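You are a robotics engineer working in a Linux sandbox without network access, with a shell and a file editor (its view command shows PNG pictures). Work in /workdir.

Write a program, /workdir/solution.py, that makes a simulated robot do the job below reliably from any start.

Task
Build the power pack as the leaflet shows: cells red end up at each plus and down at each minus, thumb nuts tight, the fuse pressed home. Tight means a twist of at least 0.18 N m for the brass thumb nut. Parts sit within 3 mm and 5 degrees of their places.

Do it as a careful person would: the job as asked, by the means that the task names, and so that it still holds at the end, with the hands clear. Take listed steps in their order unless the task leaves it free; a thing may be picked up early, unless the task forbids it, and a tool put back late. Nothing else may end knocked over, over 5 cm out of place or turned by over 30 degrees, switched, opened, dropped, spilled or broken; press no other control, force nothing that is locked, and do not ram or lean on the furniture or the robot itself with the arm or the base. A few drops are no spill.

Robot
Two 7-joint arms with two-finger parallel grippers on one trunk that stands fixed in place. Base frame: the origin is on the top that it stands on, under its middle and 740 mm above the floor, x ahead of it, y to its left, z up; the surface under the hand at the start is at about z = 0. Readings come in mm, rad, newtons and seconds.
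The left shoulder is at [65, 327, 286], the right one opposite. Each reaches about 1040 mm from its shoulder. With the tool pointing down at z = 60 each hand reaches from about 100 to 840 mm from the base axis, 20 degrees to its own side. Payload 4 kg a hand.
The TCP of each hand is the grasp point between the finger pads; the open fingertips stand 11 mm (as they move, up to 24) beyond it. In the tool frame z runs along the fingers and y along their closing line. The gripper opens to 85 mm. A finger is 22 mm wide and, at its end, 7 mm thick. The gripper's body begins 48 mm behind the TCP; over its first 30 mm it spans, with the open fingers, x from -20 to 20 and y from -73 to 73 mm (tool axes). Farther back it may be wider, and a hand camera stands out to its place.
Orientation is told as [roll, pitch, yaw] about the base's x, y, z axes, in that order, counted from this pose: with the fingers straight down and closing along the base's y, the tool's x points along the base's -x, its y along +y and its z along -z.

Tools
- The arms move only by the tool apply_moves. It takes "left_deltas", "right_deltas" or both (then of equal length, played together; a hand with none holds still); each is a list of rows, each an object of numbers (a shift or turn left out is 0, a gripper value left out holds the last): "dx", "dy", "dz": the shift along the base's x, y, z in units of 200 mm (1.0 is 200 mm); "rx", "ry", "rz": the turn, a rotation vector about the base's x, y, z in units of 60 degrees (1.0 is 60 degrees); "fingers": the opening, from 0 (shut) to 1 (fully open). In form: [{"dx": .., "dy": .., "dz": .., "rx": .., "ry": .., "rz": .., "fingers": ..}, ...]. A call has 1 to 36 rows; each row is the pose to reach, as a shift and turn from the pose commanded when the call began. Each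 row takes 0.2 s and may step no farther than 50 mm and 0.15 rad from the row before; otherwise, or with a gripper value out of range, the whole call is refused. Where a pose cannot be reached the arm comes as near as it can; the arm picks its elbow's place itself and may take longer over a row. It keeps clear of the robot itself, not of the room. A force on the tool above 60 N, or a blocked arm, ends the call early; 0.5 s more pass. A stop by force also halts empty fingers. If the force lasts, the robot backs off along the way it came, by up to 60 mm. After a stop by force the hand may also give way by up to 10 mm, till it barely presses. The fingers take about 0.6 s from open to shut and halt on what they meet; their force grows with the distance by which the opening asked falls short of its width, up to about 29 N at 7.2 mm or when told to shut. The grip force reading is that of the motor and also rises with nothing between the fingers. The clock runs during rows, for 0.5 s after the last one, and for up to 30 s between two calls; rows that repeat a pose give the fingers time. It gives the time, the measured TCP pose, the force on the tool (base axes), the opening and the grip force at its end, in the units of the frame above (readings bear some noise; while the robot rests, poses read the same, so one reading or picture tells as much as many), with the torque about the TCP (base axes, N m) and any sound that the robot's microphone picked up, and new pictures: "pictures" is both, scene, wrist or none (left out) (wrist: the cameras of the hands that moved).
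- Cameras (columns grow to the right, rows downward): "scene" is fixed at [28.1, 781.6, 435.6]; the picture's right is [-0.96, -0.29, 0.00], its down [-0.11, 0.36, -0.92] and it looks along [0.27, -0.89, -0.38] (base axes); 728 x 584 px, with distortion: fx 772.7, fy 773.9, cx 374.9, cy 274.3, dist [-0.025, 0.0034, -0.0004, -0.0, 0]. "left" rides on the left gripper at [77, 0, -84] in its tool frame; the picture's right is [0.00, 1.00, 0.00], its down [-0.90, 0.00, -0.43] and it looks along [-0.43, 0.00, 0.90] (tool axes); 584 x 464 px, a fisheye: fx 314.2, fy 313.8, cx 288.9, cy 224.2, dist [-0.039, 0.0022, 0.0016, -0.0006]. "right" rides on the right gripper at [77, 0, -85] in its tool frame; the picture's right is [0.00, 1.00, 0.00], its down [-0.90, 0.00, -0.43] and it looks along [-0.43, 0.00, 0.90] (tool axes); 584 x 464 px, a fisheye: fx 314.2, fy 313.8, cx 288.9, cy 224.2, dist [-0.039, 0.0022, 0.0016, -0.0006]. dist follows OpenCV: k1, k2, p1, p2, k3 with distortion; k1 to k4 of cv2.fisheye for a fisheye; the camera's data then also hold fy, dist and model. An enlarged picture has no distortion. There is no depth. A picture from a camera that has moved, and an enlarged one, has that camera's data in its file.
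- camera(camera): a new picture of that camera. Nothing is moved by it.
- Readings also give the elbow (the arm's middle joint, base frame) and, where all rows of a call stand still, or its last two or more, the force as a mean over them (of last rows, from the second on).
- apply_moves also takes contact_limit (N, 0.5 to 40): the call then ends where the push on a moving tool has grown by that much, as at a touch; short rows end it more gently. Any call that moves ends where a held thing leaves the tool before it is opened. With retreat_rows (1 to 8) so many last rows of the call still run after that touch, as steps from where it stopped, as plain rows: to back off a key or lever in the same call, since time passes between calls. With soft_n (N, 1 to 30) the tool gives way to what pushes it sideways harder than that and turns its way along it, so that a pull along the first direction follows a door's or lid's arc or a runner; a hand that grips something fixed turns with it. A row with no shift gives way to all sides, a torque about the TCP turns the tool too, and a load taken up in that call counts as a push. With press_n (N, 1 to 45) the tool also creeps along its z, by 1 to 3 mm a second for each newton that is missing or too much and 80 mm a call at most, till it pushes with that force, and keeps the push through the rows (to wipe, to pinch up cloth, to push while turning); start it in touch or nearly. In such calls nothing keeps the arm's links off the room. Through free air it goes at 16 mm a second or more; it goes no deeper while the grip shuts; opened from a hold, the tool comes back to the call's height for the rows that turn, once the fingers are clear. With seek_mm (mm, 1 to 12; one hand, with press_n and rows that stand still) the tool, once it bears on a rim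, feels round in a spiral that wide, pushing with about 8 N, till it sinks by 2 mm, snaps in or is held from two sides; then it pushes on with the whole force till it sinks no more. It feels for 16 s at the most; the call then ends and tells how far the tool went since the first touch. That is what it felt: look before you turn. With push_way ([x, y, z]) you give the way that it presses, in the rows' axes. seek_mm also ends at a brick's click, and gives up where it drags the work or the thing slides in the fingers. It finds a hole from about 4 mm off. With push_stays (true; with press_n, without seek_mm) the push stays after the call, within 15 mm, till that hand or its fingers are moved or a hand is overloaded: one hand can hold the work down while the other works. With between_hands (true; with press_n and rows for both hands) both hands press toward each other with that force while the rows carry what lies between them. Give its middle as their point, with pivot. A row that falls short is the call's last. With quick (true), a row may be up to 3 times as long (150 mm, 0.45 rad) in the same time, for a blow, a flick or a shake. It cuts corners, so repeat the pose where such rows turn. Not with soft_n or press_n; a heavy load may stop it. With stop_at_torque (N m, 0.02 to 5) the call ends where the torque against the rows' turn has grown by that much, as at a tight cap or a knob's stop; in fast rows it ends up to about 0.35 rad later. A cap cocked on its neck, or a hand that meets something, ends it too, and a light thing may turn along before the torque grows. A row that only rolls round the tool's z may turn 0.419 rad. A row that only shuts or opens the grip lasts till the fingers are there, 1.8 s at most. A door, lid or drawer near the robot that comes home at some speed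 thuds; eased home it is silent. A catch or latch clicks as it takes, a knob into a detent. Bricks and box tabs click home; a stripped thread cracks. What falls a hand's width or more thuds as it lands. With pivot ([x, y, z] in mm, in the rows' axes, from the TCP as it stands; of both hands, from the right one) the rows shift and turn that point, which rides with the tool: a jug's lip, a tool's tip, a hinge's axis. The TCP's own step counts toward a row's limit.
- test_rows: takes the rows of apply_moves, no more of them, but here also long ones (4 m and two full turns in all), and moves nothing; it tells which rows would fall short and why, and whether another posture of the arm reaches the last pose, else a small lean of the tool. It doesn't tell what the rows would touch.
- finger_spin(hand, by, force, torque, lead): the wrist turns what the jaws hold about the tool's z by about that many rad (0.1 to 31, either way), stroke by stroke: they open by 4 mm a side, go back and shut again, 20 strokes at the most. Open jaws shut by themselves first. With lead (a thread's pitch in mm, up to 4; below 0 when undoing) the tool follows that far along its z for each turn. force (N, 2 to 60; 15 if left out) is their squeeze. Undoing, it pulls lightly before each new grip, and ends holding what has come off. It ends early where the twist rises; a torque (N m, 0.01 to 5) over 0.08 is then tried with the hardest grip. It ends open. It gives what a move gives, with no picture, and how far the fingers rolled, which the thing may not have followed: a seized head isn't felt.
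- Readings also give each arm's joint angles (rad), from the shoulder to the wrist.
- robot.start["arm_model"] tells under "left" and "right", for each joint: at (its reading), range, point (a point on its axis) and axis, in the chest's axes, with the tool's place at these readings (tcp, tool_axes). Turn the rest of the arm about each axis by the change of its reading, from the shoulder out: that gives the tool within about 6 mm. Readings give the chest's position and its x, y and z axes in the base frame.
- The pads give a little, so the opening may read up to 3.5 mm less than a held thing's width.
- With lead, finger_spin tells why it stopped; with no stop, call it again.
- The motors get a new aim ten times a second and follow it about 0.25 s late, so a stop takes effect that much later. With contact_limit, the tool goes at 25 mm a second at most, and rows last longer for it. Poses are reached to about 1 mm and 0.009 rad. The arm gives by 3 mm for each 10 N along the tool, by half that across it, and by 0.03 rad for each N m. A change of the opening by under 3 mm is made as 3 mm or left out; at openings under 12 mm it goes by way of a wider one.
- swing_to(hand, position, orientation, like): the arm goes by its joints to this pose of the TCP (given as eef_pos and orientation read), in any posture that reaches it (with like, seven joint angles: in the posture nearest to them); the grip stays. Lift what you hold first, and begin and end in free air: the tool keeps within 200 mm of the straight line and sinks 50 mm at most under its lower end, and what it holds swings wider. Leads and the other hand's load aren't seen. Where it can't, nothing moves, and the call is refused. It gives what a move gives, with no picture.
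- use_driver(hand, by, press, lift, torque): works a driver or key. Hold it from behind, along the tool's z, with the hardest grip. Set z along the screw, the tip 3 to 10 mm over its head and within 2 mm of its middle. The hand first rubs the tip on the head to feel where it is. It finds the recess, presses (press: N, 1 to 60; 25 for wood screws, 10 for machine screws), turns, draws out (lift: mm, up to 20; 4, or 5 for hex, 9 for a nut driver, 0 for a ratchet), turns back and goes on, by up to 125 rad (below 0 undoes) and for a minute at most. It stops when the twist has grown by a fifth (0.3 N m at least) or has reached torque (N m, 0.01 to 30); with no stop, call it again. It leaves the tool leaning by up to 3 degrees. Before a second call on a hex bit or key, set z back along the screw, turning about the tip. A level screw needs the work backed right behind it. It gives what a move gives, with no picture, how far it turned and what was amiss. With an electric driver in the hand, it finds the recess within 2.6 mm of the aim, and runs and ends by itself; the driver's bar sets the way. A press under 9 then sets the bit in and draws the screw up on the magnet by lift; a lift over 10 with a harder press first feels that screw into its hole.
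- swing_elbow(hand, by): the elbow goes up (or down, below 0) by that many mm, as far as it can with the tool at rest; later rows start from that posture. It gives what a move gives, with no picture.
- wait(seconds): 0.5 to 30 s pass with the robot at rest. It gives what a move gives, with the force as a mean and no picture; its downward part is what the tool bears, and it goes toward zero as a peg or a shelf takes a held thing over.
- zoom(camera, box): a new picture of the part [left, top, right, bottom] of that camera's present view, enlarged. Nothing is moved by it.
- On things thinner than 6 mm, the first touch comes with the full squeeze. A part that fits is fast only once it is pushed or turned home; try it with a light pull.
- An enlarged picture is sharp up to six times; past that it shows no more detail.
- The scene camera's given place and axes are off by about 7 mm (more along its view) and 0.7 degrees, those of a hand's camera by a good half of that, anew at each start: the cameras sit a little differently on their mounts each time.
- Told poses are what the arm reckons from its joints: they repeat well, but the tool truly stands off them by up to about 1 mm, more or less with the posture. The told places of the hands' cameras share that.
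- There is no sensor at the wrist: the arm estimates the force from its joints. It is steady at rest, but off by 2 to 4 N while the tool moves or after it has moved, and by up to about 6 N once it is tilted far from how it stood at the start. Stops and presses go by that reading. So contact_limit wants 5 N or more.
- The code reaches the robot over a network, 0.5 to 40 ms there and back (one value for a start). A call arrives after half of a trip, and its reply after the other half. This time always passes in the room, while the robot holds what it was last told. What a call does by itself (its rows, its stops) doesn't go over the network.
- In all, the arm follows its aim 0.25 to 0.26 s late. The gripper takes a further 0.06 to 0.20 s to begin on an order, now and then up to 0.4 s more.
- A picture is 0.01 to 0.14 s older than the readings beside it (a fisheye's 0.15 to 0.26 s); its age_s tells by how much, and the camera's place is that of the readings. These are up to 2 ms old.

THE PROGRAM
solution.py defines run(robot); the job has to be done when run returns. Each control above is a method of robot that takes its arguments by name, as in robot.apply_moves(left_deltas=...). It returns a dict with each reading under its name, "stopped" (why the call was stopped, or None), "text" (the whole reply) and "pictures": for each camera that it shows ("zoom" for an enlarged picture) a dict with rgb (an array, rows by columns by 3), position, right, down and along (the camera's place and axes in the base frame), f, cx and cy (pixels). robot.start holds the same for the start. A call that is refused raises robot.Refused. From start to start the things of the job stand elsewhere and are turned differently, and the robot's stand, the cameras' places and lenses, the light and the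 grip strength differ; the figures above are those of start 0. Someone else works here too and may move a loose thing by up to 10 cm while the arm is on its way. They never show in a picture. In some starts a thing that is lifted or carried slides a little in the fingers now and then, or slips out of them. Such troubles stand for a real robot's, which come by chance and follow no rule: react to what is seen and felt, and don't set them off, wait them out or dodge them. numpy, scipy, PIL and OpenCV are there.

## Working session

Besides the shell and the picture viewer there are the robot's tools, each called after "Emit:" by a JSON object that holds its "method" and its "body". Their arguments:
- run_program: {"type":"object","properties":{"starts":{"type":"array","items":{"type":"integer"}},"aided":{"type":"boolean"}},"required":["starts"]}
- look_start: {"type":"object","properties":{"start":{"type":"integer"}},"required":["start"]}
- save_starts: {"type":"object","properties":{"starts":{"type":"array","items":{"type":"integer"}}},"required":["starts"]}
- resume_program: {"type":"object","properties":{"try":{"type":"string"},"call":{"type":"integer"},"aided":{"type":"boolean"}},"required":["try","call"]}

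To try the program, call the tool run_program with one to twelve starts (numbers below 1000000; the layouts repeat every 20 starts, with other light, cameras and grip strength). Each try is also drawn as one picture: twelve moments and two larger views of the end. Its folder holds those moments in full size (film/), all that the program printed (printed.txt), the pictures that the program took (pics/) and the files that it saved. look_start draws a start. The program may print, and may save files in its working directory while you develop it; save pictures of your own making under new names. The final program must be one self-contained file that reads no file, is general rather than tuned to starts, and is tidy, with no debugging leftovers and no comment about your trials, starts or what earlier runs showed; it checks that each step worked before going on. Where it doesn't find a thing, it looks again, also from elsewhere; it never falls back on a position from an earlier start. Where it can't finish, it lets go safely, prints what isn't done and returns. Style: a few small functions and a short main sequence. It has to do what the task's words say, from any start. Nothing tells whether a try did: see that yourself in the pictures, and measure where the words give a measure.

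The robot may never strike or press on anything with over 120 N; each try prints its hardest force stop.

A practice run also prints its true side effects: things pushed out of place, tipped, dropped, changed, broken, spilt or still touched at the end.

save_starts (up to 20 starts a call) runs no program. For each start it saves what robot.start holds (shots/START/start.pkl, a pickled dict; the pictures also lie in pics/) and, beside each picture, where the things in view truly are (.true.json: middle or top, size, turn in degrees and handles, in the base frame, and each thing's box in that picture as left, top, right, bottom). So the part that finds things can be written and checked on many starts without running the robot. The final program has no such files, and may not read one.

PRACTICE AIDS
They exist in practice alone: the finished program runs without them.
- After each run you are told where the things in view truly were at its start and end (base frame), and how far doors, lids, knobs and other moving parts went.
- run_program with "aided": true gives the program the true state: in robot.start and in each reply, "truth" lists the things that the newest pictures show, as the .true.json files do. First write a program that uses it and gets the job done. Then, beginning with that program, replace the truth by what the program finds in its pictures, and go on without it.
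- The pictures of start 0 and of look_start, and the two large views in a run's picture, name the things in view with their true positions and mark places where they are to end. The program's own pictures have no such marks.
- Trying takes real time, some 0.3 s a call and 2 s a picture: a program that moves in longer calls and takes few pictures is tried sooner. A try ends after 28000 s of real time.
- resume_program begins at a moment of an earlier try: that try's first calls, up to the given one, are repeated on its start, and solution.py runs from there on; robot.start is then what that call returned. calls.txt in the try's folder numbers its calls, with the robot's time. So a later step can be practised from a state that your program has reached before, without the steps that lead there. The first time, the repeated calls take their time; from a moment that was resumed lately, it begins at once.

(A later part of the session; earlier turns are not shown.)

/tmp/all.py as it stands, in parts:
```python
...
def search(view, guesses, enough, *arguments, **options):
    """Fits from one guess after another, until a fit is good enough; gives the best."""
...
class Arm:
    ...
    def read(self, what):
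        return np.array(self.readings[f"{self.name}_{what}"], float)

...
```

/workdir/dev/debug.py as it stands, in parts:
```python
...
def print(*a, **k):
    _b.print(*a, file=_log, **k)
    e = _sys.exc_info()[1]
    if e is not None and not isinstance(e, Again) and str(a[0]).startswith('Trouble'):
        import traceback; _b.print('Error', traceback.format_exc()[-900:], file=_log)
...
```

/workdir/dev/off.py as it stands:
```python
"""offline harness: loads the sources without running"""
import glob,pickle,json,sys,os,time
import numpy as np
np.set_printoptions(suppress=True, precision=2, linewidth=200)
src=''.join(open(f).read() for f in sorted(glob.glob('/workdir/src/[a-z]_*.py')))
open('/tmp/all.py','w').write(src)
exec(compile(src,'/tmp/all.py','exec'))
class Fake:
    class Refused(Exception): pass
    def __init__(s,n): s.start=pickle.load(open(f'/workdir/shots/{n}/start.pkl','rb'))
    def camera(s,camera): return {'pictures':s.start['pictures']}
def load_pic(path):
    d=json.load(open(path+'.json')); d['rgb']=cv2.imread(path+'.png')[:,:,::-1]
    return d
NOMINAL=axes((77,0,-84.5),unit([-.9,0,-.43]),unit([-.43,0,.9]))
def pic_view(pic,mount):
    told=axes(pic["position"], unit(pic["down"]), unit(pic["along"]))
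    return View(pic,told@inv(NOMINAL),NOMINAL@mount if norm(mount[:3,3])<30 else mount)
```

```bash
cd /workdir && cat src/c_find.py src/d_arm.py src/e_plan.py
```

```text
# ---------------------------------------------------------------- finding things in pictures

def grid(xs, ys, z, step):
    return np.array(list(product(np.arange(*xs, step), np.arange(*ys, step), [z])), float)


def blurred(view, sigma):
    box = (int(sigma * 1.22) * 2 + 1,) * 2
    return cv2.blur(cv2.blur(np.log(view.rgb + 20), box), box)


def read_off(image, pixels):
    index = np.clip(pixels + 0.5, 0, np.array(image.shape[1::-1]) - 1).astype(int)
    return image[index[..., 1], index[..., 0]]


def agreement(view, slopes, kind, rest, places):
    """How well the picture's edges run along the outline of a part that rests at each of some nearby places."""
    part = Part(kind, shifted(rest, places.mean(0)))
    points, normals, colours = outline(view, kind, part.pose, kind.width / 8)
    above = apply(part.pose, points)[:, 2] > part.floor
    world, normals, colours = apply(rest, points[above]) + places[:, None], normals[above], colours[above]
    pixels = view.project(world)
    (right, down), (u, v) = (read_off(slope, pixels) for slope in slopes), normals.T[..., None]
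    fall, stray = contrast(-right * u - down * v, colours), contrast(right * v - down * u, colours)
    marks = (fall * abs(fall) - stray ** 2 / 2) / (fall ** 2 + stray ** 2 + 0.01)
    seen = view.shows(world, pixels)
    return np.sum(marks * seen, axis=1) / np.maximum(seen.sum(1), 0.8 * above.sum())


def scan(view, kind, places, rests):
    """Tries a kind of part in each attitude at the places where its colour stands out; gives the best finds first."""
    scale, blur = view.data["f"] / norm(places - view.at, axis=1).min(), max(1.2, kind.width / 24)
    slopes = [slope * blur * scale * 2.5 for slope in np.gradient(blurred(view, blur * scale), axis=(1, 0))]
    corners, colour, _ = kind.patches[0]
    blobs, finds = contrast(blurred(view, kind.width * scale / 4) - blurred(view, kind.width * scale), colour), []
    for rest in rests:
        heights = apply(rest, corners)[:, 2]
        middles, tops = places + UP * heights.mean(), places + UP * heights.max()
        pixels = view.project(middles)
        vivid = np.maximum(read_off(blobs, pixels), read_off(blobs, view.project(tops))) * view.shows(middles, pixels)
        tiles = np.where(vivid > max(0.04, vivid.max() / 4), places[:, :2] // 50 @ [1, 1000], np.inf)
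        for tile in np.unique(tiles[tiles < np.inf]):
            paleness = np.maximum(0, 0.3 - vivid[tiles == tile]) * (colour is YELLOW)
            scores = agreement(view, slopes, kind, rest, places[tiles == tile]) - 0.6 * paleness
            finds.append(Find(Part(kind, shifted(rest, places[tiles == tile][scores.argmax()])), scores.max(), view))
    return sorted(finds, key=lambda find: -find.score)


def leanings(part):
    """The attitudes of a part if it is tipped toward any side."""
    tips = [frame(turn=axis * angle) for axis in ring(2, 0, corners=16) for angle in (0.25, 0.5, 0.75)]
    return [part.kind.grounded(tip @ shifted(part.pose, -part.at)) for tip in tips]


def alike(a, b):
    return a.kind is b.kind and apart(a.pose, b.pose) < 16 and abs(a.pose[:3, 2] @ b.pose[:3, 2]) > 0.9


def yellowness(views, points):
    """How yellow some points look, on average over the views that show them."""
    total, count = 0, 0
    for view in views:
        pixels, image = view.project(points), blurred(view, 3) @ YELLOW
        shown = view.shows(points, pixels)
        total, count = total + shown * (read_off(image, pixels) - np.median(image)), count + shown
    return total / np.maximum(count, 1)


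def cross_check(views, finds_by_view):
    """The finds of all views, each scored in part by the best like find in another view.

    A yellow part also has to look yellow from every side, which tells it from a label or a part on another level.
    """
    def support(find):
        return max((f.score for f in finds if f.source is not find.source and alike(find.part, f.part)), default=0)

    finds = [find for finds in finds_by_view for find in sorted(finds, key=lambda f: -f.score)[:120]]
    scores = np.array([0.6 * find.score + 0.4 * support(find) for find in finds])
    if finds and finds[0].part.kind.colour is YELLOW:
        scores += 0.5 * (yellowness(views, np.array([find.part.at for find in finds])) - 0.6)
    return [find._replace(score=score) for find, score in zip(finds, scores)]


def redness(view, points):
    """How red some points look; not a number where too few of them show."""
    pixels = view.project(points)
    shown = view.shows(points, pixels)
    return np.median(read_off(blurred(view, 1), pixels[shown]) @ RED) if shown.mean() > 1 / 3 else np.nan


def way_round(view, part):
    """Of a part and its look-alike, turned end for end, the one that is red where the picture is."""
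    if part.kind not in RED_MARKS:
        return part
    marks, turn = RED_MARKS[part.kind]
    twins = part, Part(part.kind, part.pose @ turn)
    nearer, farther = sorted(twins, key=lambda twin: norm(apply(twin.pose, marks) - view.at))
    near_red, far_red = (redness(view, apply(twin.pose, marks)) for twin in (nearer, farther))
    if near_red > 0.3:
        return nearer
    shows_one_end = part.kind is CELL and part.upright
    return farther if (near_red <= 0.3 if shows_one_end else far_red > 0.3) else part


def gap(a, b):
    """The distance between two sets of balls."""
    return np.min(norm(a[:, None, :3] - b[:, :3], axis=2) - a[:, 3:] - b[:, 3])


def brightness(views, points):
    """The brightness at points on the table in each view; not a number where it doesn't show."""
    pixels = [view.project(points) for view in views]
    return np.array([np.where(view.shows(points, p), read_off(blurred(view, 1), p) @ LIGHT, np.nan)
                     for view, p in zip(views, pixels)])


def find_leaflet(views):
    """The middle of the leaflet's foot: the longest stretch where the table ahead gives way to white."""
    points = grid((380, 700), (-400, 400), 0, 4).reshape(80, -1, 3)
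    light = brightness(views, points)
    steps = np.nan_to_num(np.clip(np.fmax.reduce(light[:, 4:] - light[:, :-4]), 0, 0.4) - 0.15)
    along = ndimage.uniform_filter1d(steps, LEAFLET_WIDTH // 4, mode="constant")
    return points[2:-2].reshape(-1, 3)[along.argmax()]


def plain_spots(views):
    """Places where most of the pictures show nothing but a bare, even top for 40 mm all round."""
    points, votes = grid((160, 481), (-340, 341), 4, 2).reshape(161, -1, 3), 0
    for light in brightness(views, points):
        fine, wide = (ndimage.morphological_gradient(np.nan_to_num(light), size) for size in (5, 41))
        marked = (ndimage.maximum_filter(fine, 37) > 0.17) | (wide > 0.35)
        votes = votes + ~ndimage.maximum_filter(np.isnan(light), 41) * np.where(marked, -1, 1)
    return points[20:-20:10, 20:-20:10][votes[20:-20:10, 20:-20:10] > 0]


# ---------------------------------------------------------------- the arms

UPPER_ARM, FOREARM, HAND = 421, 314, 309.5
DOWN = frame(turn=Y * np.pi)
CARRY, PLAIN_POSTURE = 110, [0, 0.4, 0, 1.5, 0, 1.3, 0]
ROW = ("dx", "dy", "dz", "rx", "ry", "rz")


def fingertip(opening):
    """How far the fingertips stand beyond the TCP."""
    return np.sqrt(57.15 ** 2 - (opening / 2 - 6.2) ** 2) - 33.15


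def hand_blocks(opening):
    """The hand as blocks in the tool frame: two fingers first, then their links, body, wrist and camera."""
    tip = fingertip(opening)
    fingers = [block(22, 7.5, tip - 38, tip, 0, side * (opening / 2 + 3.75)) for side in (-1, 1)]
    links = [block(28, 26, -48, tip - 22, 0, side * (opening / 2 + 13)) for side in (-1, 1)]
    return fingers + links + [block(40, 142, -100, -42), block(92, 92, -360, -85), block(76, 48, -122, -72, 72)]


class Arm:
    def __init__(self, robot, name, readings):
        self.robot, self.name, self.readings = robot, name, readings
        self.side = 1 if name == "left" else -1
        self.shoulder = np.array([60.0, 330 * self.side, 286])
        self.lens = lens = self.call("camera", camera=name)["pictures"][name]
        self.mount = self.told_mount = inv(self.pose) @ axes(lens["position"], unit(lens["down"]), unit(lens["along"]))
        self.aim, self.held, self.parked = self.pose, None, False

    @property
    def pose(self):
        pose = frame(self.read("eef_pos"))
        pose[:3, :3] = Rotation.from_euler("xyz", self.read("orientation")).as_matrix()
        return pose @ DOWN

    def read(self, what):
        return np.array(self.readings[f"{self.name}_{what}"], float)

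    def call(self, control, **arguments):
        try:
            reply = getattr(self.robot, control)(**arguments)
        except self.robot.Refused as refusal:
            raise Again(f"the robot refused: {refusal}")
        self.readings.update(reply)
        return reply

    def wrist_axes(self, wrist, way):
        """With the elbow straight up: the wrist's bend, its axis, and how far that is rolled from level."""
        out = wrist - self.shoulder
        level, reach = unit(np.cross(UP, out)), norm(out)
        dip = np.arccos(np.clip((FOREARM ** 2 + reach ** 2 - UPPER_ARM ** 2) / (2 * FOREARM * reach), -1, 1))
        forearm = apply(frame(turn=level * dip), unit(out))
        axis = unit(np.cross(forearm, way))
        return angle_between(forearm, way), axis, angle_between(axis, level)

    def posture(self, pose):
        """The shoulder-to-wrist distance and the wrist's roll, bend and twist at a pose."""
        way = pose[:3, 2]
        wrist = pose[:3, 3] - HAND * way
        bend, axis, roll = self.wrist_axes(wrist, way)
        twist = np.arctan2(pose[:3, 0] @ axis, pose[:3, 0] @ np.cross(way, axis))
        return norm(wrist - self.shoulder), roll, bend, twist

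    def strain(self, pose):
        """Zero for an easy pose, more near the joints' ends, infinite beyond them."""
        reach, roll, bend, twist = self.posture(pose)
        room = min((reach - 252) / 30, (722 - reach) / 30, (2.3 - roll) / 0.8,
                   (bend - 0.3) / 0.3, (1.95 - bend) / 0.2, (2.9 - abs(twist)) / 0.5)
        return np.inf if room < 0 else max(0, 1 - room) * 2

    def flight(self, start, goal):
        """Poses from start to goal that keep the wrist off the shoulder and twist it the way that it can go."""
        first, last = self.posture(start)[3], self.posture(goal)[3]
        here = norm(start[:2, 3] - self.pose[:2, 3]) < 1
        if here and abs(first + self.side * self.read("joint angles")[6]) > 4:
            first -= np.sign(first) * 2 * np.pi
        ends = np.array([apply(pose, -UP * HAND) - self.shoulder for pose in (start, goal)])
        nearest, narrowest, poses = min(280, *norm(ends, axis=1)), min(260, *norm(ends[:, :2], axis=1)), []
        for t in np.linspace(0, 1, 160):
            way = unit(start[:3, 2] * (1 - t) + goal[:3, 2] * t)
            wrist = start[:3, 3] * (1 - t) + goal[:3, 3] * t - HAND * way
            out = wrist - self.shoulder
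            radius = np.sqrt(max(narrowest ** 2, nearest ** 2 - out[2] ** 2))
            wrist[:2] += unit(out[:2]) * max(0, radius - norm(out[:2]))
            axis = self.wrist_axes(wrist, way)[1]
            poses.append(axes(wrist + HAND * way, -axis, way) @ spin(-(first * (1 - t) + last * t)))
        return poses

    def route(self, start, goal, height):
        """Up to the height, across, and down to the goal."""
        over_start, over_goal = (shifted(p, UP * max(0, height - p[2, 3])) for p in (start, goal))
        return thin_out(line(start, over_start) + self.flight(over_start, over_goal) + line(over_goal, goal), start)

    def rows(self, poses, **extra):
        changes = [np.r_[(p[:3, 3] - self.aim[:3, 3]) / 200, turn_between(self.aim, p) / (np.pi / 3)] for p in poses]
        return {f"{self.name}_deltas": [dict(zip(ROW, change.tolist()), **extra) for change in changes]}

    def play(self, poses, opening=None, **options):
        """One call's rows. They count from the pose last commanded, which is known better than it can be read."""
        fingers = {} if opening is None else {"fingers": float(np.clip(opening / 85, 0, 1))}
        stopped = self.call("apply_moves", **self.rows(poses, **fingers), **options)["stopped"]
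        fell_short = not near(self.pose, poses[-1], 8) and norm(self.read("force")) < 12
        self.aim = self.pose if stopped or fell_short else poses[-1]
        return stopped

    def follow(self, poses, **options):
        """Goes through the poses as far as it can; tells why it was stopped, if it was."""
        for i in range(0, len(poses), 36):
            part = poses[i:i + 36]
            stopped = self.play(part, **options)
            if stopped or self.aim is not part[-1]:
                return stopped
        return None

    def move(self, goal, step=40, **options):
        return self.follow(line(self.aim, goal, step, 0.13), **options)

    def reach(self, goal, step=40, **options):
        """A straight move through free air."""
        self.expect(goal, self.move(goal, step, **options))
        self.aim = between(self.aim, self.pose, 0.2 if near(self.pose, goal, 1.2) else 1)
        if not near(self.aim, goal, 1):
            self.expect(goal, self.move(goal))

    def expect(self, goal, stopped):
        if stopped or not near(self.pose, goal, 5):
            raise Again(f"the {self.name} hand did not get there: {stopped or 'out of reach'}")

    def feel(self, goal, force):
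        """Goes toward a goal until it meets something twice; gives the distance that is left along the way."""
        way = unit(goal[:3, 3] - self.aim[:3, 3])
        for _ in range(2):
            stopped = self.move(goal, 8, contact_limit=force)
            left = (goal[:3, 3] - self.pose[:3, 3]) @ way
            if not stopped or left < 3.5:
                break
        return left

    def height(self, pose):
        """The TCP height at which the hand and its load clear everything on the table."""
        points = np.vstack(hand_blocks(20) + ([self.held.body] if self.held else []))
        return CARRY - (points @ pose[2, :3]).min()

    def fly(self, goal):
        start = self.aim
        return self.follow(self.route(start, goal, max(self.height(start), self.height(goal))) + [goal])

    def travel(self, goal):
        """Goes over everything to a goal; where a joint comes to its end, once more from the plain posture."""
        stopped = self.fly(goal)
        if not stopped and not near(self.pose, goal, 5):
            self.unwind()
            stopped = self.fly(goal)
        self.expect(goal, stopped)

    def unwind(self):
        """Swings the arm, high above the table, into its plain posture."""
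        self.move(shifted(self.aim, UP * max(0, 300 - self.aim[2, 3])))
        goal = self.pointing_down(np.array([340, 200 * self.side, 330]), 0)
        angles = Rotation.from_matrix((goal @ DOWN)[:3, :3]).as_euler("xyz")
        self.call("swing_to", hand=self.name, position=goal[:3, 3].tolist(), orientation=angles.tolist(),
                  like=PLAIN_POSTURE)
        self.aim = self.pose

    def rise(self):
        """Straight up to where the hand and its load clear everything; the first part slowly."""
        heights = np.r_[8, 16, np.arange(30, self.height(self.aim) - self.aim[2, 3] + 15, 15)]
        self.follow([shifted(self.aim, UP * height) for height in heights])

    def pointing_down(self, at, twist):
        """The upright tool pose at a point with the camera away from the shoulder, then twisted."""
        return axes(at, unit(np.cross(at - self.shoulder, UP)), -UP) @ spin(twist * self.side)

    def can_follow(self, poses):
        poses = poses[::-1][::-(-len(poses) // 36)][::-1]
        return "short" not in self.call("test_rows", **self.rows(poses))["text"]

    def grip(self, opening):
        self.play([self.aim], opening)

    def holds(self, part):
        return -4 < self.read("grip_width") - part.span < 2.5

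    def view(self, control="camera", **box):
        """The view from this hand once it is at rest, in which the hand hides all that it covers or borders on."""
        self.call("wait", seconds=0.5)
        picture, = self.call(control, camera=self.name, **box)["pictures"].values()
        hand = apply(self.pose, hand_blocks(self.read("grip_width") - 1)[:5])
        return View(picture, self.pose, self.mount).behind(hand, 60)

    def zoom(self, points, margin=8):
        """An enlarged picture of the points and of `margin` mm round them."""
        local = apply(inv(self.pose @ self.mount), points)
        low, high = bounds(to_pixels(self.lens, local))
        half = max(44, (high - low).max() / 2 + margin * self.lens["f"] / norm(local, axis=1).mean())
        size = np.array(self.lens["rgb"].shape[1::-1]) - 1
        middle = np.clip((low + high) / 2, 20, size - 20)
        box = np.r_[np.maximum(middle - half, 0), np.minimum(middle + half, size)]
        return self.view("zoom", box=box.tolist())


def near(a, b, within):
    return apart(a, b) < within and norm(turn_between(a, b)) < within / 110


def between(a, b, share):
    return frame(a[:3, 3] * (1 - share) + b[:3, 3] * share, turn_between(a, b) * share) @ shifted(a, -a[:3, 3])


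def line(start, goal, step=2, turn_step=0.01):
    count = int(max(apart(start, goal) / step, norm(turn_between(start, goal)) / turn_step)) + 1
    return [between(start, goal, (i + 1) / count) for i in range(count)]


def thin_out(poses, start):
    """Keeps as few of the closely spaced poses as give steps that a row can take, and fills in any leap."""
    kept = [start]
    for before, pose in zip([start] + poses, poses):
        if apart(kept[-1], pose) > 42 or np.sum(kept[-1][:3, :3] * pose[:3, :3]) < 1 + 2 * np.cos(0.13):
            kept += line(kept[-1], before, 43, 0.135)
    return kept[1:] + line(kept[-1], poses[-1], 43, 0.135)


# ---------------------------------------------------------------- choosing a grasp

LEANS = np.radians([0, 10, -10, 20, -20, 30, -30, 42, -42, 50, -50])
PLAY = 12
ROBOT_BODY = np.array([(60, y, z, 52) for y in (-330, 330) for z in range(0, 340, 30)]
                      + [(x, 0, z, 42) for x in (0, 30) for z in (30, 70, 100)]
                      + [(0, 0, z, 25) for z in range(130, 500, 30)], float)
Room = namedtuple("Room", "balls leaflet")
Plan = namedtuple("Plan", "cost arm part grasp end")


def finger_pose(part, across, down, lean):
    """The tool pose that has the pads' bite on the part's middle, or on the half that will be its upper one."""
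    square, tool = axes(part.at, across, down), frame(turn=Y * lean)
    low, high = bounds(apply(inv(square) @ part.pose, part.kind.hold))
    tip = fingertip(high[1] - low[1])
    pad = apply(tool, np.mgrid[-11:12:2, 0:1, tip - 36:tip + 1:2].reshape(3, -1).T)
    deepest = -part.kind.tips if part.upright else min(8, high[2] - 1.2)
    middle = 0 if part.upright else np.sin(lean) * low[0] * 0.4
    sink = deepest - pad[:, 2].max()
    bite = pad[pad[:, 2] + sink > low[2]].mean(0)
    return square @ shifted(tool, (middle - bite[0], (low[1] + high[1]) / 2, sink))


def grasps(part, along):
    """Every way to take a part: the part so turned as its symmetry allows, and the tool pose.

    A standing part is taken across its y axis. A lying one is taken by its ends, or by its sides at the share
    `along` of its length from the middle.
    """
    options = [Part(part.kind, part.pose @ turn) for turn in part.kind.turns[:(len(part.kind.turns) + 1) // 2]]
    levelest = min(abs(option.pose[2, 1]) for option in options)
    for turned in (option for option in options if abs(option.pose[2, 1]) < levelest + 0.06):
        x, y, z = turned.pose[:3, :3].T
        down = min((z, -z) if part.upright else (x, -x, y, -y), key=lambda v: v[2])
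        sides = ([y] if part.upright else [z]) * (not along) + [np.cross(down, z)] * (not part.upright)
        for side, way, lean in product(sides, (1, -1), LEANS):
            yield turned, shifted(finger_pose(turned, side * way, down, lean), z * along * np.ptp(part.kind.hold[:, 2]))


def lean_of(tool):
    return angle_between(tool[:3, 2], -UP)


def backed_off(tool, by):
    return tool @ frame((0, 0, -by))


def hover_over(grasp):
    return backed_off(grasp, max(45, (CARRY + 24 - grasp[2, 3]) * np.cos(lean_of(grasp))))


def clearance(tool, opening, room):
    """The least gap between the hand and the things round it, the table and the leaflet, which leans back."""
    blocks = np.array(hand_blocks(opening))
    low, high = blocks.min(1), blocks.max(1)
    centres = apply(inv(tool), room.balls[:, :3])[:, None]
    gaps = norm(np.maximum(np.maximum(low - centres, centres - high), 0), axis=2) - room.balls[:, 3:]
    edges = np.linspace(blocks[:, ::2], blocks[:, 1::2], 12, axis=1)
    ahead, aside, up = np.moveaxis(apply(tool, edges) - room.leaflet, -1, 0)
    before_leaflet = np.maximum(0.7 * up - ahead - 12, np.maximum(abs(aside) - LEAFLET_WIDTH / 2 - 40, up - 310))
    return min(gaps.min(), up[2:].min() - 10, before_leaflet.min())


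def awkwardness(arm, poses, opening, room):
    """The cost of these poses by the hand's lean, joints and clearance; infinite where it cannot be there."""
    if poses[0][2, 2] > -0.6 or abs(poses[0][2, 1]) > 0.5:
        return np.inf
    total = (lean_of(poses[0]) / 0.35) ** 2 + sum(arm.strain(pose) for pose in poses) / 2
    for pose in poses:
        room_left = clearance(pose, opening, room) if total < np.inf else 0
        total += np.inf if room_left < 0 else max(0, 8 - room_left) ** 2 / 12
    return total


def placings(arm, held, goals, room):
    """The cost and the tool pose for each goal at which the hand can set down what it holds, the best first."""
    opening, release, options = held.span + PLAY, inv(held.pose), []
    for extra, goal in goals:
        tool = goal @ release
        options.append((extra + awkwardness(arm, [tool, shifted(tool, UP * 60)], opening, room), tool))
    return sorted((option for option in options if option[0] < np.inf), key=lambda option: option[0])


def detour(arm, tool):
    """The cost of getting to a pose from where the hand is."""
    return 0.7 * arm.parked + min(1, norm(turn_between(arm.aim, tool))) / 2


def make_plans(arms, part, goals, room, along=0):
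    """The ways to take a part and bring it to one of the goals (a cost and a pose each), the best first."""
    plans, ends = [], {}
    for arm, (turned, grasp) in product(arms, list(grasps(part, along))):
        held = Part(part.kind, inv(grasp) @ turned.pose)
        way = [grasp, backed_off(grasp, 25), hover_over(grasp), shifted(grasp, UP * (CARRY - part.low))]
        picking = awkwardness(arm, way, held.span + PLAY, room) + detour(arm, grasp) + 2 * abs(held.pose[1, 2])
        if picking < np.inf:
            key, twist = (arm.name, *np.round(held.pose[:3, :3] * 20).ravel()), arm.posture(grasp)[3]
            if key not in ends:
                ends[key] = [(cost, end, arm.posture(end)[3]) for cost, end in placings(arm, held, goals, room)]
            mine = [Plan(picking + cost + abs(twist - last) / 8, arm, turned, grasp, end)
                    for cost, end, last in ends[key]]
            plans += sorted(mine, key=lambda plan: plan.cost)[:7:3]
    return sorted(plans, key=lambda plan: plan.cost)
```

```bash
cd /workdir && cat dev/debug.py dev/exp15.py dev/t205.py dev/build.sh dev/ed.py dev/key.sh; ls runs | tail -3; ls runs/049 | head -20
```

```text
# ======================= development layer =======================
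import time as _time, pickle as _pickle, sys as _sys
np.set_printoptions(suppress=True, precision=2, linewidth=200)
_T = {'t': 0, 'truth': None, 'n': 0, 'pics': [], 'calls': 0}
import builtins as _b
_log = open('log.txt', 'w', buffering=1)
def print(*a, **k):
    _b.print(*a, file=_log, **k)
    e = _sys.exc_info()[1]
    if e is not None and not isinstance(e, Again) and str(a[0]).startswith('Trouble'):
        import traceback; _b.print('Error', traceback.format_exc()[-900:], file=_log)
_call = Arm.call
def _logged(self, control, **a):
    _T['calls'] += 1
    try: r = _call(self, control, **a)
    except Again as e:
        print('  !!', control, e); raise
    if r.get('truth'): _T['truth'] = r['truth']
    if control == 'test_rows':
        if 'short' in r['text']: print('  test_rows', self.name, r['text'][:230])
    elif control in ('wait', 'zoom', 'camera') and not _T.get('all'): pass
    elif 'time' in r:
        rows = a.get(self.name + '_deltas', [])
        opts = {k: v for k, v in a.items() if 'deltas' not in k and k != 'hand'}
        known = ('time', 'left_', 'right_', 'chest')
        extra = [l for l in r['text'].split('\n') if not l.startswith(known) and 'joints allow' not in l]
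        extra = [l.replace('the force on the tool', 'F')[:150] for l in extra]
        if control == 'swing_elbow': extra = [self.read('joint angles'), self.read('elbow')]
        print(f"  #{_T['calls']} {r['time']:.1f} {self.name[0]} {control[:5]} n{len(rows)} {opts or ''} p{self.read('eef_pos')} o{np.degrees(self.read('orientation')).round(1)} F{self.read('force')} M{self.read('moment')} w{self.read('grip_width')}/{self.read('gripper_force')} q{self.read('joint angles').round(1)}", *extra)
    return r
Arm.call = _logged
_fit = fit
def fit(view, part, spread, reach=4, floor=-10, basis=np.eye(4)):
    f = _fit(view, part, spread, reach, floor, basis)
    if _T.get('quiet'): return f
    d = inv(basis)[:3, :3] @ (f.part.at - part.at); w = inv(basis)[:3, :3] @ turn_between(part.pose, f.part.pose)
    _T['n'] += 1
    print(f"  fit{_T['n']} {part.kind.name} s={f.score:.2f} at{f.part.at} d{d} turn{np.degrees(w).round(1)} z{f.part.pose[:3,2]}")
    ims = []
    for m in [f.source]:
        view = m.view; im = view.data['rgb'][:, :, ::-1].copy()
        try:
            pts = outline(view, part.kind, f.part.pose)[0]; world = apply(f.part.pose, pts); px = view.project(world)
            for u, ok in zip(px, view.shows(world, px) & (world[:, 2] > floor)):
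                cv2.circle(im, tuple(int(np.clip(x, -999, 999) * 16) for x in u), 14, (0, 0, 255) if ok else (255, 0, 0), -1, cv2.LINE_AA, 4)
            for u in m.edges[abs(m.misfit(f.part.pose, view.pose)) < max(0.35, m.size)]: cv2.circle(im, tuple(int(x * 16) for x in u), 16, (0, 255, 0), -1, cv2.LINE_AA, 4)
        except Exception as e: print('draw', e)
        ims.append(cv2.resize(im, (int(im.shape[1] * 584 / im.shape[0]), 584)))
    cv2.imwrite(f"fit{_T['n']:03d}.jpg", np.hstack(ims))
    return f
_KINDS = {k.name: k for k in (CELL, TUBE, PLATE, NUT, FUSE, CHASSIS)}
def _save(b, name):
    enc = lambda p: p and (p.kind.name, p.pose)
    _pickle.dump(dict(loose=[enc(p) for p in b.loose], fitted=[(k.name, s) for k, s in b.fitted], chassis=enc(b.chassis), leaflet=b.leaflet, spots=b.spots, bumps=b.bumps,
        arms=[(a.mount, enc(a.held), a.parked) for a in b.arms]), open(f'{name}.pkl', 'wb'))
    print('SAVED', name, 'at call', _T['calls'])
def _load(b, path):
    d = _pickle.load(open(path, 'rb')); dec = lambda p: p and Part(_KINDS[p[0]], p[1])
    b.loose = [dec(p) for p in d['loose']]; b.fitted = [(_KINDS[k], s) for k, s in d['fitted']]; b.chassis = dec(d['chassis'])
    b.leaflet, b.spots = d.get('leaflet', X * 500), d.get('spots', [])
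    b.bumps = d.get('bumps', [])
    for a, (m, h, p) in zip(b.arms, d['arms']): a.mount, a.held, a.parked = m, dec(h), p
_insist = insist
def insist(bench, action, *arguments):
    k = _T['step'] = _T.get('step', -1) + 1
    print(f'STEP {k} {action.__name__} {arguments[0].name if arguments and hasattr(arguments[0], "name") else ""} real {_time.time() - _T["t0"]:.0f}')
    _save(bench, f'step{k:02d}')
    return _insist(bench, action, *arguments)
_T['t0'] = _time.time()
_survey = Bench.survey
def _s(self):
    _survey(self)
    print('SURVEY leaflet', self.leaflet, 'spots', len(self.spots), [(p.kind.name[:4], *p.at[:2].astype(int).tolist(), round(p.pose[2, 2])) for p in self.loose])
Bench.survey = _s
_first_plan = first_plan
def first_plan(bench, part, goals, along):
    t = _time.time(); p = _first_plan(bench, part, goals, along)
    if along and not p: return p
    print('  PLAN', part.kind.name, part.at, goals[0][1][:3, 3] if goals else None, p and (p.arm.name, round(float(p.cost), 2), 'lean', round(np.degrees(lean_of(p.grasp))), round(np.degrees(lean_of(p.end)))), f'{_time.time() - t:.1f}s', f'along {along:.2f}' * bool(along))
    return p
_feel = Arm.feel
def _f(self, goal, force):
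    r = _feel(self, goal, force); print(f'  FEEL left {r:.1f}'); return r
Arm.feel = _f
_check_seated = Bench.check_seated
def _i(self, arm, kind, seat):
    r = False
    try: _check_seated(self, arm, kind, seat); r = True
    finally:
        at = (self.chassis.pose @ seat)[:3, 3]
        t = min([t for t in _T['truth'] or [] if kind.name in t.get('name', '')] or [{}], key=lambda t: norm(np.array(t.get('centre', (0, 0, 0))) - at))
        print('  SEATED', kind.name, r, 'at', at, 'up' if seat[2, 2] > 0 else 'down', 'truth', t.get('name'), t.get('centre'), t.get('tilt'))
Bench.check_seated = _i
_solve = solve_mount
def solve_mount(fits, told):
    m, e = _solve(fits, told); d = inv(told) @ m; print('  MOUNT', d[:3, 3], turn_between(np.eye(4), d) * 1000, round(e, 2)); return m, e
def _resume(robot, folder, first, last=99, skip=(), saved=None):
    """goes on from the state saved before a step"""
    bench = Bench(robot); _load(bench, f'/workdir/runs/{folder}/step{saved or first:02d}.pkl')
    bench.surveys = 1
    for k, step in enumerate(steps()):
        _T['step'] = k - 1
        if first <= k <= last and k not in skip and not insist(bench, *step[1:]): break
    _save(bench, 'end')
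    return bench
def _truth_parts(truth):
    out = []
    for t in truth:
        c = np.array(t['centre'], float); yaw = np.radians(t['yaw']); n = t['name']
        if 'chassis' in n: out.append(Part(CHASSIS, frame([c[0], c[1], 0], UP * yaw)))
        elif n == 'pack cell' and t['tilt'] in (0, 180): out.append(Part(CELL, frame(c - [0, 0, .5]) @ (FLIPPED if t['tilt'] else np.eye(4))))
        elif 'tube' in n: out.append(Part(TUBE, frame(c)))
        elif 'plate' in n: out.append(Part(PLATE, frame([c[0], c[1], c[2] - 4], UP * yaw)))
        elif 'nut' in n: out.append(Part(NUT, frame(c + [0, 0, 2])))
        elif 'fuse' in n:
            P = frame(c, UP * yaw) @ frame(turn=X * np.radians(t['tilt'])) @ spin(np.pi / 2) @ frame((0, 0, 4.6))
            out.append(Part(FUSE, P))
    return out
_T['held'] = []
_fit_held = fit_held
def fit_held(view, held):
    f = _fit_held(view, held); new = inv(view.tool) @ f.part.pose
    print('  HELD', held.kind.name, f's={f.score:.2f}', 'd', new[:3, 3] - held.at, 'turn', np.degrees(turn_between(held.pose, new)).round(1))
    t = [t for t in _T['truth'] or [] if held.kind.name in t.get('name', '')]
    _T['held'].append(dict(kind=held.kind.name, pose=held.pose, tool=view.tool, mount=inv(view.tool) @ view.pose, score=f.score, new=new, step=_T.get('step'), truth=t,
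        cam={k: view.data[k] for k in ('position', 'f', 'cx', 'cy')}, n=_T['n']))
    _pickle.dump(_T['held'], open('held.pkl', 'wb'))
    return f
_way_round = way_round
def way_round(view, part):
    r = _way_round(view, part)
    if part.kind in RED_MARKS:
        marks, turn = RED_MARKS[part.kind]
        n = min((part.pose, part.pose @ turn), key=lambda p: norm(apply(p, marks) - view.at)); pts = apply(n, marks); px = view.project(pts)
        red = read_off(blurred(view, 1), px[view.shows(pts, px)]) @ RED
        print('  RED', part.kind.name, f'{np.median(red) if len(red) else np.nan:.2f} n{len(red)}', 'kept' if r is part else 'TURNED')
    return r
# development only: lets go of carried parts at random moments
_play = Arm.play
_P = {'cell': 0.05, 'spacer tube': 0.2, 'contact plate': 0.3, 'thumb nut': 0.15, 'fuse': 0.15}
def _p(self, poses, opening=None, **options):
    if 'rng' not in _T: _T['rng'] = np.random.default_rng(int(abs(self.mount[:3, 3]).sum() * 1e4)); _T['drops'] = {}
    rng, step = _T['rng'], _T.get('step')
    if self.held and len(poses) >= 4 and not options and opening is None and self.read('grip_width') > 3 and _T['drops'].get(step, 0) < 1 and rng.random() < _P[self.held.kind.name]:
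        _T['drops'][step] = _T['drops'].get(step, 0) + 1
        k = rng.integers(1, len(poses)); rows = self.rows(poses[:k + 3])
        for row in rows[self.name + '_deltas'][k:]: row['fingers'] = float((self.read('grip_width') + 3) / 85)
        self.call('apply_moves', **rows); self.aim = self.pose; _play(self, [self.aim], 0)
        print('  INJECTED: the held thing left the tool', self.held.kind.name, poses[k][:3, 3])
        return 'injected drop'
    return _play(self, poses, opening, **options)
Arm.play = _p
exec(open('/workdir/dev/off.py').read())
import re
K={k.name:k for k in (CELL,TUBE,PLATE,NUT,FUSE,CHASSIS)}
vec=lambda s:np.array(s.split(),float)
out=[]
for D in sorted(glob.glob('runs/049_*/')):
    L=open(D+'log.txt').read().split('\n'); step=0
    pics=sorted([(int(os.path.basename(j).split('_')[0]),j[:-5],np.array(json.load(open(j))['position'])) for j in glob.glob(D+'pics/*_zoom.json')],key=lambda q:q[0]); used=0
    for i,l in enumerate(L[:-3]):
        if l.startswith('STEP'): step=int(l.split()[1])
        if step in (7,8,9) and l.startswith('  #') and re.match(r'  fit\d+ chassis',L[i+1]):
            p=re.search(r' (l|r) .* p\[(.*?)\] o\[(.*?)\]',l); tool=frame(vec(p[2])); tool[:3,:3]=Rotation.from_euler('xyz',np.radians(vec(p[3]))).as_matrix(); tool=tool@DOWN
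            st=pickle.load(open(D+'step%02d.pkl'%step,'rb')); mount=st['arms'][p[1]=='r'][0]
            c=[q for q in pics if q[0]>used and norm(q[2]-(tool@mount)[:3,3])<9]
            if not c: continue
            used=c[0][0]; v=View(load_pic(c[0][1]),tool,mount); ch=Part(CHASSIS,st['chassis'][1]); f=fit(v,ch,MOVED,8)
            if f.score<.6: continue
            v.behind([Part(K[k],f.part.pose@s).body for k,s in st['fitted']])
            for x in STUDS[step==9:]:
                part=Part(TUBE,f.part.pose@frame((x,0,38.3))); g=fit(v,part,(3,3,.01,.03,.03,.2),3,BLOCK_TOP); out.append(round(float(g.score),2))
print(len(out),sorted(out)[-25:])
#!/bin/bash
# build.sh [extra files]: concatenates the sources (and the development files given) into solution.py
cd /workdir; cat src/[a-z]_*.py > solution.py
for f in "$@"; do cat dev/$f >> solution.py; done
python3 -m py_compile solution.py && wc -l solution.py; date
def sub(f,a,b,n=1):
    f='/workdir/src/'+[x for x in __import__('os').listdir('/workdir/src') if x.startswith(f+'_')][0]
    s=open(f).read(); assert s.count(a)==n,(f,a,s.count(a)); open(f,'w').write(s.replace(a,b))
def between(f,a,b,new):
    """replaces from the start of a up to the start of b"""
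    f='/workdir/src/'+[x for x in __import__('os').listdir('/workdir/src') if x.startswith(f+'_')][0]
    s=open(f).read(); assert s.count(a)==1,(a,s.count(a)); i=s.index(a); j=s.index(b,i+1) if b else len(s)
    open(f,'w').write(s[:i]+new+s[j:])
#!/bin/bash
# key.sh try step [width]: the key lines of one step
grep -n "^STEP\|Trouble\|SURVEY\|PLAN\|HELD\|INJECTED\|SEATED\|FEEL" runs/$1/log.txt | sed -n "/STEP $2 /,/STEP $(($2+1)) /p" | sed 's/ *\] */] /g; s/\[ */[/g; s/  */ /g; s/SURVEY leaflet [^]]*\]/SURVEY/' | cut -c1-${3:-130}
049_start217
049_start218
049_start219ls: cannot access 'runs/049': No such file or directory
```

```bash
cd /workdir && sed -i 's/out.append(round(float(g.score),2))/out.append((round(float(g.score),2),D[-4:-1],step,x,round(float(apart(g.part.pose,part.pose)),1)))/' dev/t205.py && sed -i 's/\[-25:\]/[-16:]/' dev/t205.py && time python3 dev/t205.py; dev/key.sh 049_start205 9 150 | head -30; dev/key.sh 049_start212 9 150 | head -30
```

```text
140 [(0.27, '209', 7, -68, 2.6), (0.35, '206', 9, 68, 0.2), (0.36, '214', 7, -68, 1.9), (0.38, '209', 7, -68, 1.7), (0.38, '219', 8, -68, 0.3), (0.39, '217', 7, -68, 3.1), (0.4, '217', 8, -68, 2.6), (0.51, '214', 8, -68, 2.1), (0.52, '214', 8, -68, 1.7), (0.56, '217', 8, -68, 2.1), (0.58, '206', 8, -68, 0.4), (0.59, '209', 8, -68, 0.5), (0.6, '212', 8, -68, 0.3), (0.64, '209', 8, -68, 1.8), (0.67, '219', 7, -68, 1.3), (0.69, '217', 7, -68, 3.2)]
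965:STEP 9 install spacer tube real 2896
967: PLAN spacer tube [332.5 -247.5 42.3] [314.31 -111.49 38.07] ('left', 0.18, 'lean', 0, 1) 2.4s 
987: PLAN spacer tube [331.85 -248.81 42.3] [314.31 -111.49 38.07] ('left', 0.07, 'lean', 0, 1) 4.0s 
992: FEEL left -0.6
1009: HELD spacer tube s=0.73 d [-0.22 0.1 -0.18] turn [-0.2 0.2 0.] 
1012: INJECTED: the held thing left the tool spacer tube [314.53 -111.46 191.98] 
1013:Trouble: the left hand did not get there: injected drop.
1025:SURVEY spots 25 [('fuse', 232, -267, 0), ('thum', 197, -360, 1), ('thum', 242, -230, 1), ('spac', 337, -347, 1), ('spac', 412, -282, 0)] 
1026: PLAN spacer tube [337.5 -347.5 42.3] [313.86 -111.42 39.13] ('right', 1.02, 'lean', 10, 10) 9.3s 
1046: PLAN spacer tube [335.22 -349.14 42.3] [313.86 -111.42 39.13] ('right', 0.53, 'lean', 10, 10) 3.6s 
1051: FEEL left 0.1
1055: HELD spacer tube s=0.90 d [0.09 0.05 -0.02] turn [-0.1 -0. 0.] 
1059: HELD spacer tube s=0.86 d [0.03 0.01 -0.05] turn [0.1 -0. -0.] 
1063: FEEL left 70.5
1064:Trouble: the spacer tube does not go in.
1071: FEEL left 4.2
1074: PLAN spacer tube [240.08 20.48 34.54] [314.85 -111.07 38.11] ('right', 0.49, 'lean', 10, 10) 3.3s 
1094: PLAN spacer tube [240.01 20.68 34.32] [314.85 -111.07 38.11] ('right', 0.51, 'lean', 0, 0) 2.9s 
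1099: FEEL left -0.4
1103: HELD spacer tube s=0.87 d [-0.29 -0.14 -0.24] turn [0.2 0.2 -0.] 
1107: HELD spacer tube s=0.88 d [0.02 -0. -0.03] turn [-0. 0. -0.] 
1111: FEEL left 70.6
1112:Trouble: the spacer tube does not go in.
1119: HELD spacer tube s=0.79 d [-0.02 0.02 -0.05] turn [-0.1 -0. 0.] 
1123: FEEL left 70.3
1124:Trouble: the spacer tube does not go in.
1131: FEEL left 4.2
1134: PLAN spacer tube [240.19 19.14 34.54] [314.41 -111.73 38.49] ('right', 0.38, 'lean', 0, 0) 5.0s 
1154: PLAN spacer tube [240.34 18.68 34.3] [314.41 -111.73 38.49] ('right', 0.47, 'lean', 0, 0) 2.8s 
1159: FEEL left -0.5
718:STEP 9 install spacer tube real 1245
720: PLAN spacer tube [325. -267.5 42.3] [285.68 -17.51 38.41] ('right', 0.77, 'lean', 10, 10) 11.3s 
740: PLAN spacer tube [325.08 -267.15 42.31] [285.68 -17.51 38.41] ('right', 0.54, 'lean', 10, 10) 11.1s 
745: FEEL left -0.1
749: HELD spacer tube s=0.76 d [-0.12 -0.08 -0.14] turn [-0. 0.2 0.] 
752: INJECTED: the held thing left the tool spacer tube [286.01 -14.56 194.36] 
753:Trouble: the right hand did not get there: injected drop.
765:SURVEY spots 36 [('cont', 422, -212, 1), ('fuse', 212, -172, 1), ('thum', 245, -265, 1), ('thum', 235, -105, 1), ('spac', 322, -167, 1), ('spac', 
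766: PLAN spacer tube [322.5 -167.5 42.3] [285.72 -17.54 38.44] ('left', 0.06, 'lean', 0, 0) 14.5s 
786: PLAN spacer tube [321.14 -166.44 42.3] [285.72 -17.54 38.44] ('left', 0.07, 'lean', 0, 0) 8.5s 
791: FEEL left -0.5
795: HELD spacer tube s=0.91 d [-0.03 -0.15 -0.04] turn [0.2 0. 0.] 
799: HELD spacer tube s=0.87 d [0.01 0.05 -0.01] turn [0. 0. -0.] 
803: FEEL left 70.3
804:Trouble: the spacer tube does not go in.
811: FEEL left 4.3
814: PLAN spacer tube [399.91 0.51 34.55] [285.98 -17.67 38.9] ('left', 0.03, 'lean', 0, 0) 10.3s 
834: PLAN spacer tube [399.51 0.64 34.3] [285.98 -17.67 38.9] ('left', 0.06, 'lean', 0, 0) 10.8s 
839: FEEL left -0.3
843: HELD spacer tube s=0.88 d [-0.1 -0.01 -0.16] turn [0. 0.3 0.] 
847: HELD spacer tube s=0.84 d [0.05 0.01 -0.03] turn [0. -0. 0.] 
851: FEEL left 70.4
852:Trouble: the spacer tube does not go in.
859: HELD spacer tube s=0.85 d [0.02 0.07 -0.01] turn [-0.2 -0.1 0.] 
863: FEEL left 70.2
864:Trouble: the spacer tube does not go in.
871: FEEL left 4.1
874: PLAN spacer tube [400.68 0.82 34.41] [285.41 -17.77 38.87] ('left', 0.03, 'lean', 0, 0) 14.0s 
894: PLAN spacer tube [401.03 0.9 37.05] [285.41 -17.77 38.87] ('left', 0.06, 'lean', 0, 0) 12.7s 
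899: FEEL left -0.2
real	0m7.840s
user	0m7.926s
sys	0m0.092s
```

```bash
cd /workdir && python3 - <<'E'
import glob,re
seen=set()
for f in sorted(glob.glob('runs/*/log.txt')):
    L=open(f).read().split('\n'); step=None; t_lift=None; p_lift=None
    for i,l in enumerate(L):
        if l.startswith('STEP'): step=' '.join(l.split()[1:5])
        if l.startswith('  #') and ' n1 ' in l and re.search(r'w[\d.]+/(2\d|3\d)',l):
            t_lift=float(l.split()[1]); p_lift=re.search(r'p\[(.*?)\]',l)[1].split()
        if l.startswith('  #') and re.search(r'left the|slipp|lost',l):
            t=float(l.split()[1]); p=re.search(r'p\[(.*?)\]',l)[1].split()
            print(f[5:-8],step,'dt',t_lift and round(t-t_lift,1),'from',p_lift,'at',p,re.search(r' n\d+ ',l)[0])
E
grep -h "spacer" -A0 runs/049_start213/log.txt | head -0; grep -o "w1[0-9.]*/[0-9.]*" runs/049_start213/log.txt | sort | uniq -c | sort -rn | head
```

```text
020_start8 None dt 1.2 from ['342.2', '38.9', '107.5'] at ['342.7', '39.9', '106.3']  n10 
027_start44 11 install contact plate dt None from None at ['254.6', '-75.6', '142.']  n16 
028_start55 5 install cell real dt 5.4 from ['406.6', '340.7', '79.4'] at ['375.2', '203.6', '185.1']  n11 
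028_start55 11 install contact plate dt 1.2 from ['425.4', '-227.8', '51.2'] at ['425.4', '-228.2', '76.4']  n3 
030_start42 12 install thumb nut dt 3.1 from ['318.9', '-27.3', '106.1'] at ['319.5', '-26.9', '153.4']  n2 
030_start43 1 install cell real dt 4.9 from ['395.', '260.7', '79.4'] at ['413.5', '9.7', '188.8']  n8 
037_start42 14 fit_fuse real 1572 dt 16.6 from ['441.8', '-140.7', '23.7'] at ['420.4', '-29.4', '136.4']  n34 
037_start48 1 install cell real dt 5.2 from ['353.2', '297.7', '80.7'] at ['341.5', '88.8', '189.1']  n8 
037_start48 4 install cell real dt 2.2 from ['223.3', '274.', '79.3'] at ['222.8', '274.4', '184.8']  n8 
037_start48 13 fit_nut real 1612 dt 1.4 from ['229.2', '-156.7', '38.6'] at ['228.7', '-156.6', '91.4']  n8 
037_start59 12 fit_nut real 819 dt 1.9 from ['218.9', '-208.6', '39.'] at ['219.8', '-208.9', '137.4']  n8 
037_start75 2 install cell real dt 1.5 from ['472.3', '260.9', '79.2'] at ['472.1', '260.6', '147.']  n8 
038_start59 5 install cell real dt 5.5 from ['406.8', '298.4', '79.6'] at ['330.6', '17.2', '187.8']  n11 
038_start59 8 install cell real dt 2.4 from ['439.1', '59.8', '70.8'] at ['439.3', '60.3', '191.6']  n9 
038_start61 14 fit_fuse real 1118 dt None from None at ['411.6', '11.9', '97.5']  n9 
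038_start63 4 install cell real dt 1.9 from ['252.1', '297.4', '79.3'] at ['252.4', '298.4', '154.5']  n8 
038_start64 1 install cell real dt None from None at ['261.3', '-29.3', '188.3']  n8 
038_start64 8 install cell real dt None from None at ['266.4', '195.6', '186.4']  n8 
038_start64 8 install cell real dt None from None at ['435.', '-34.', '160.5']  n34 
038_start64 8 install cell real dt None from None at ['324.2', '37.9', '108.4']  n5 
038_start64 8 install cell real dt None from None at ['404.8', '2.5', '159.7']  n31 
038_start69 1 install cell real dt None from None at ['459.5', '206.5', '165.4']  n8 
038_start69 7 install cell real dt None from None at ['335.1', '56.4', '188.7']  n7 
041_start105 1 install cell real dt 4.7 from ['468.8', '142.', '78.5'] at ['385.9', '-1.4', '186.6']  n8 
041_start105 12 fit_nut real 1010 dt 4.4 from ['240.6', '-231.2', '38.4'] at ['287.8', '-152.7', '146.3']  n5 
041_start105 14 fit_fuse real 1589 dt 12.7 from ['229.4', '-265.6', '31.'] at ['404.2', '-112.', '137.6']  n10 
041_start111 8 install cell real dt None from None at ['308.3', '300.8', '174.9']  n8 
041_start111 8 install cell real dt None from None at ['217.7', '17.3', '189.9']  n10 
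041_start113 11 install contact plate dt 9.2 from ['421.7', '-247.6', '50.3'] at ['217.2', '-2.4', '148.2']  n2 
041_start114 3 install cell real dt None from None at ['361.1', '242.5', '185.5']  n8 
041_start114 4 install cell real dt None from None at ['204.2', '-2.3', '190.6']  n9 
041_start114 4 install cell real dt None from None at ['201.9', '-123.3', '90.']  n7 
041_start115 1 install cell real dt 1.2 from ['474.2', '260.3', '79.2'] at ['473.9', '259.8', '120.5']  n8 
041_start115 8 install cell real dt 6.6 from ['407.3', '343.', '80.7'] at ['340.7', '190.4', '188.5']  n24 
041_start115 8 install cell real dt 23.6 from ['387.8', '132.6', '27.4'] at ['426.1', '-26.9', '80.6']  n7 
042_start123 13 fit_nut real 1882 dt 1.4 from ['392.1', '302.3', '46.'] at ['392.4', '303.5', '96.7']  n8 
042_start129 11 install contact plate dt 1.4 from ['380.', '-179.', '45.9'] at ['379.6', '-178.7', '94.3']  n9 
049_start205 6 install cell real dt 5.3 from ['304.3', '166.6', '79.'] at ['308.1', '-52.', '188.5']  n8 
049_start209 13 fit_nut real 1758 dt 1.6 from ['363.3', '-16.8', '28.8'] at ['362.7', '-16.4', '107.3']  n9 
     12 w18.0/23.9
      7 w18.0/23.8
      6 w18.0/23.7
      5 w18.0/23.6
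      4 w18.0/24.2
      3 w18.0/24.1
      3 w18.0/24.0
      3 w18.0/23.5
      3 w17.6/24.0
      2 w18.0/23.4
```

```bash
cd /workdir && dev/key.sh 041_start113 11 200 | head -40; ls runs/041_start113/ | head -5; grep -c . runs/041_start113/log.txt; grep -o "w1[2-4][0-9.]*/[0-9.]*" runs/049_start213/log.txt | sort | uniq -c | sort -rn | head -3; cat dev/exp16.py
```

```text
654:STEP 11 install contact plate real 755
656: PLAN contact plate [422. -248. 24.] [217.11 -2.16 77.02] ('left', 1.4, 'lean', 0, 0) 0.7s
665: PLAN contact plate [421.85 -247.33 24.1] [217.11 -2.16 77.02] ('left', 0.98, 'lean', 0, 0) 1.1s
670: FEEL left 0.7
681: HELD contact plate s=0.74 d [0.01 -0.23 -0.73] turn [-0.2 -0.1 -0.1] 
686:Trouble: the left hand did not get there: stopped in row 2 (left hand): the held thing left the tool; the commanded pose is now the measured one.
698:SURVEY spots 47 [('fuse', 205, -242, 1), ('thum', 212, -342, 1), ('thum', 192, -182, 1)] 
699:Trouble: no contact plate is to be seen.
712:SURVEY spots 33 [('fuse', 205, -242, 0), ('thum', 192, -182, 1), ('thum', 215, -342, 1)] 
713:Trouble: no contact plate is to be seen.
726:SURVEY spots 46 [('cont', 154, 40, 1), ('fuse', 207, -242, 0), ('thum', 215, -342, 1), ('thum', 192, -182, 1)] 
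727: PLAN contact plate [154. 40. 12.] [215.79 -2.2 76.49] ('right', 1.7, 'lean', 0, 0) 6.0s
754: PLAN contact plate [161.72 36.05 17.11] [215.79 -2.2 76.49] ('right', 3.06, 'lean', 30, 10) 1.2s
759: FEEL left -0.5
763: HELD contact plate s=0.94 d [0.12 0.09 -0.29] turn [0.2 -0.3 0.] 
770: HELD contact plate s=0.94 d [0.67 -0. 4.98] turn [0.1 -0.2 -0.1] 
773: FEEL left 2.5
781: SEATED contact plate True at [216.67 -2.56 77.61] up truth contact plate [216.0, -3.0, 81.0] 0
782:STEP 12 fit_nut real 1161
calls.txt
film
film.png
fit001.jpg
fit002.jpg
1145
      2 w13.6/24.2
      2 w13.2/23.7
      1 w13.6/24.3
def run(robot):
    t = float(robot.start['time'])
    n, step = min({1497: (121, 14), 1950: (125, 14), 2122: (129, 14), 555: (124, 8), 1320: (128, 8)}.items(), key=lambda e: abs(e[0] - t))[1]
    bench = Bench(robot); _load(bench, f'/workdir/runs/042_start{n}/step{step:02d}.pkl'); bench.surveys = 2
    first = _pickle.load(open(f'/workdir/runs/042_start{n}/step01.pkl', 'rb'))
    bench.bumps = [(*p, 4) for k, q in first['loose'] if k == 'cell' and abs(q[2, 2]) > .9 for p in ring(20, BOARD_TOP + 12, *q[:2, 3], 8)]
    for a in bench.arms: a.parked = abs(a.pose[1, 3]) > 550
    _T['step'] = step - 1
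    if step == 14: recover(bench)
    _b.print('result', insist(bench, *list(steps())[step][1:]), 'attempt', bench.attempt)
    if n == 128:
        bench.fitted = [f for f in bench.fitted if norm(f[1][:2, 3] - (37.5, -18)) > 1]; recover(bench); _T['step'] = 6
        _b.print('result', insist(bench, *list(steps())[7][1:]), 'attempt', bench.attempt)
    clear_away(bench)
```

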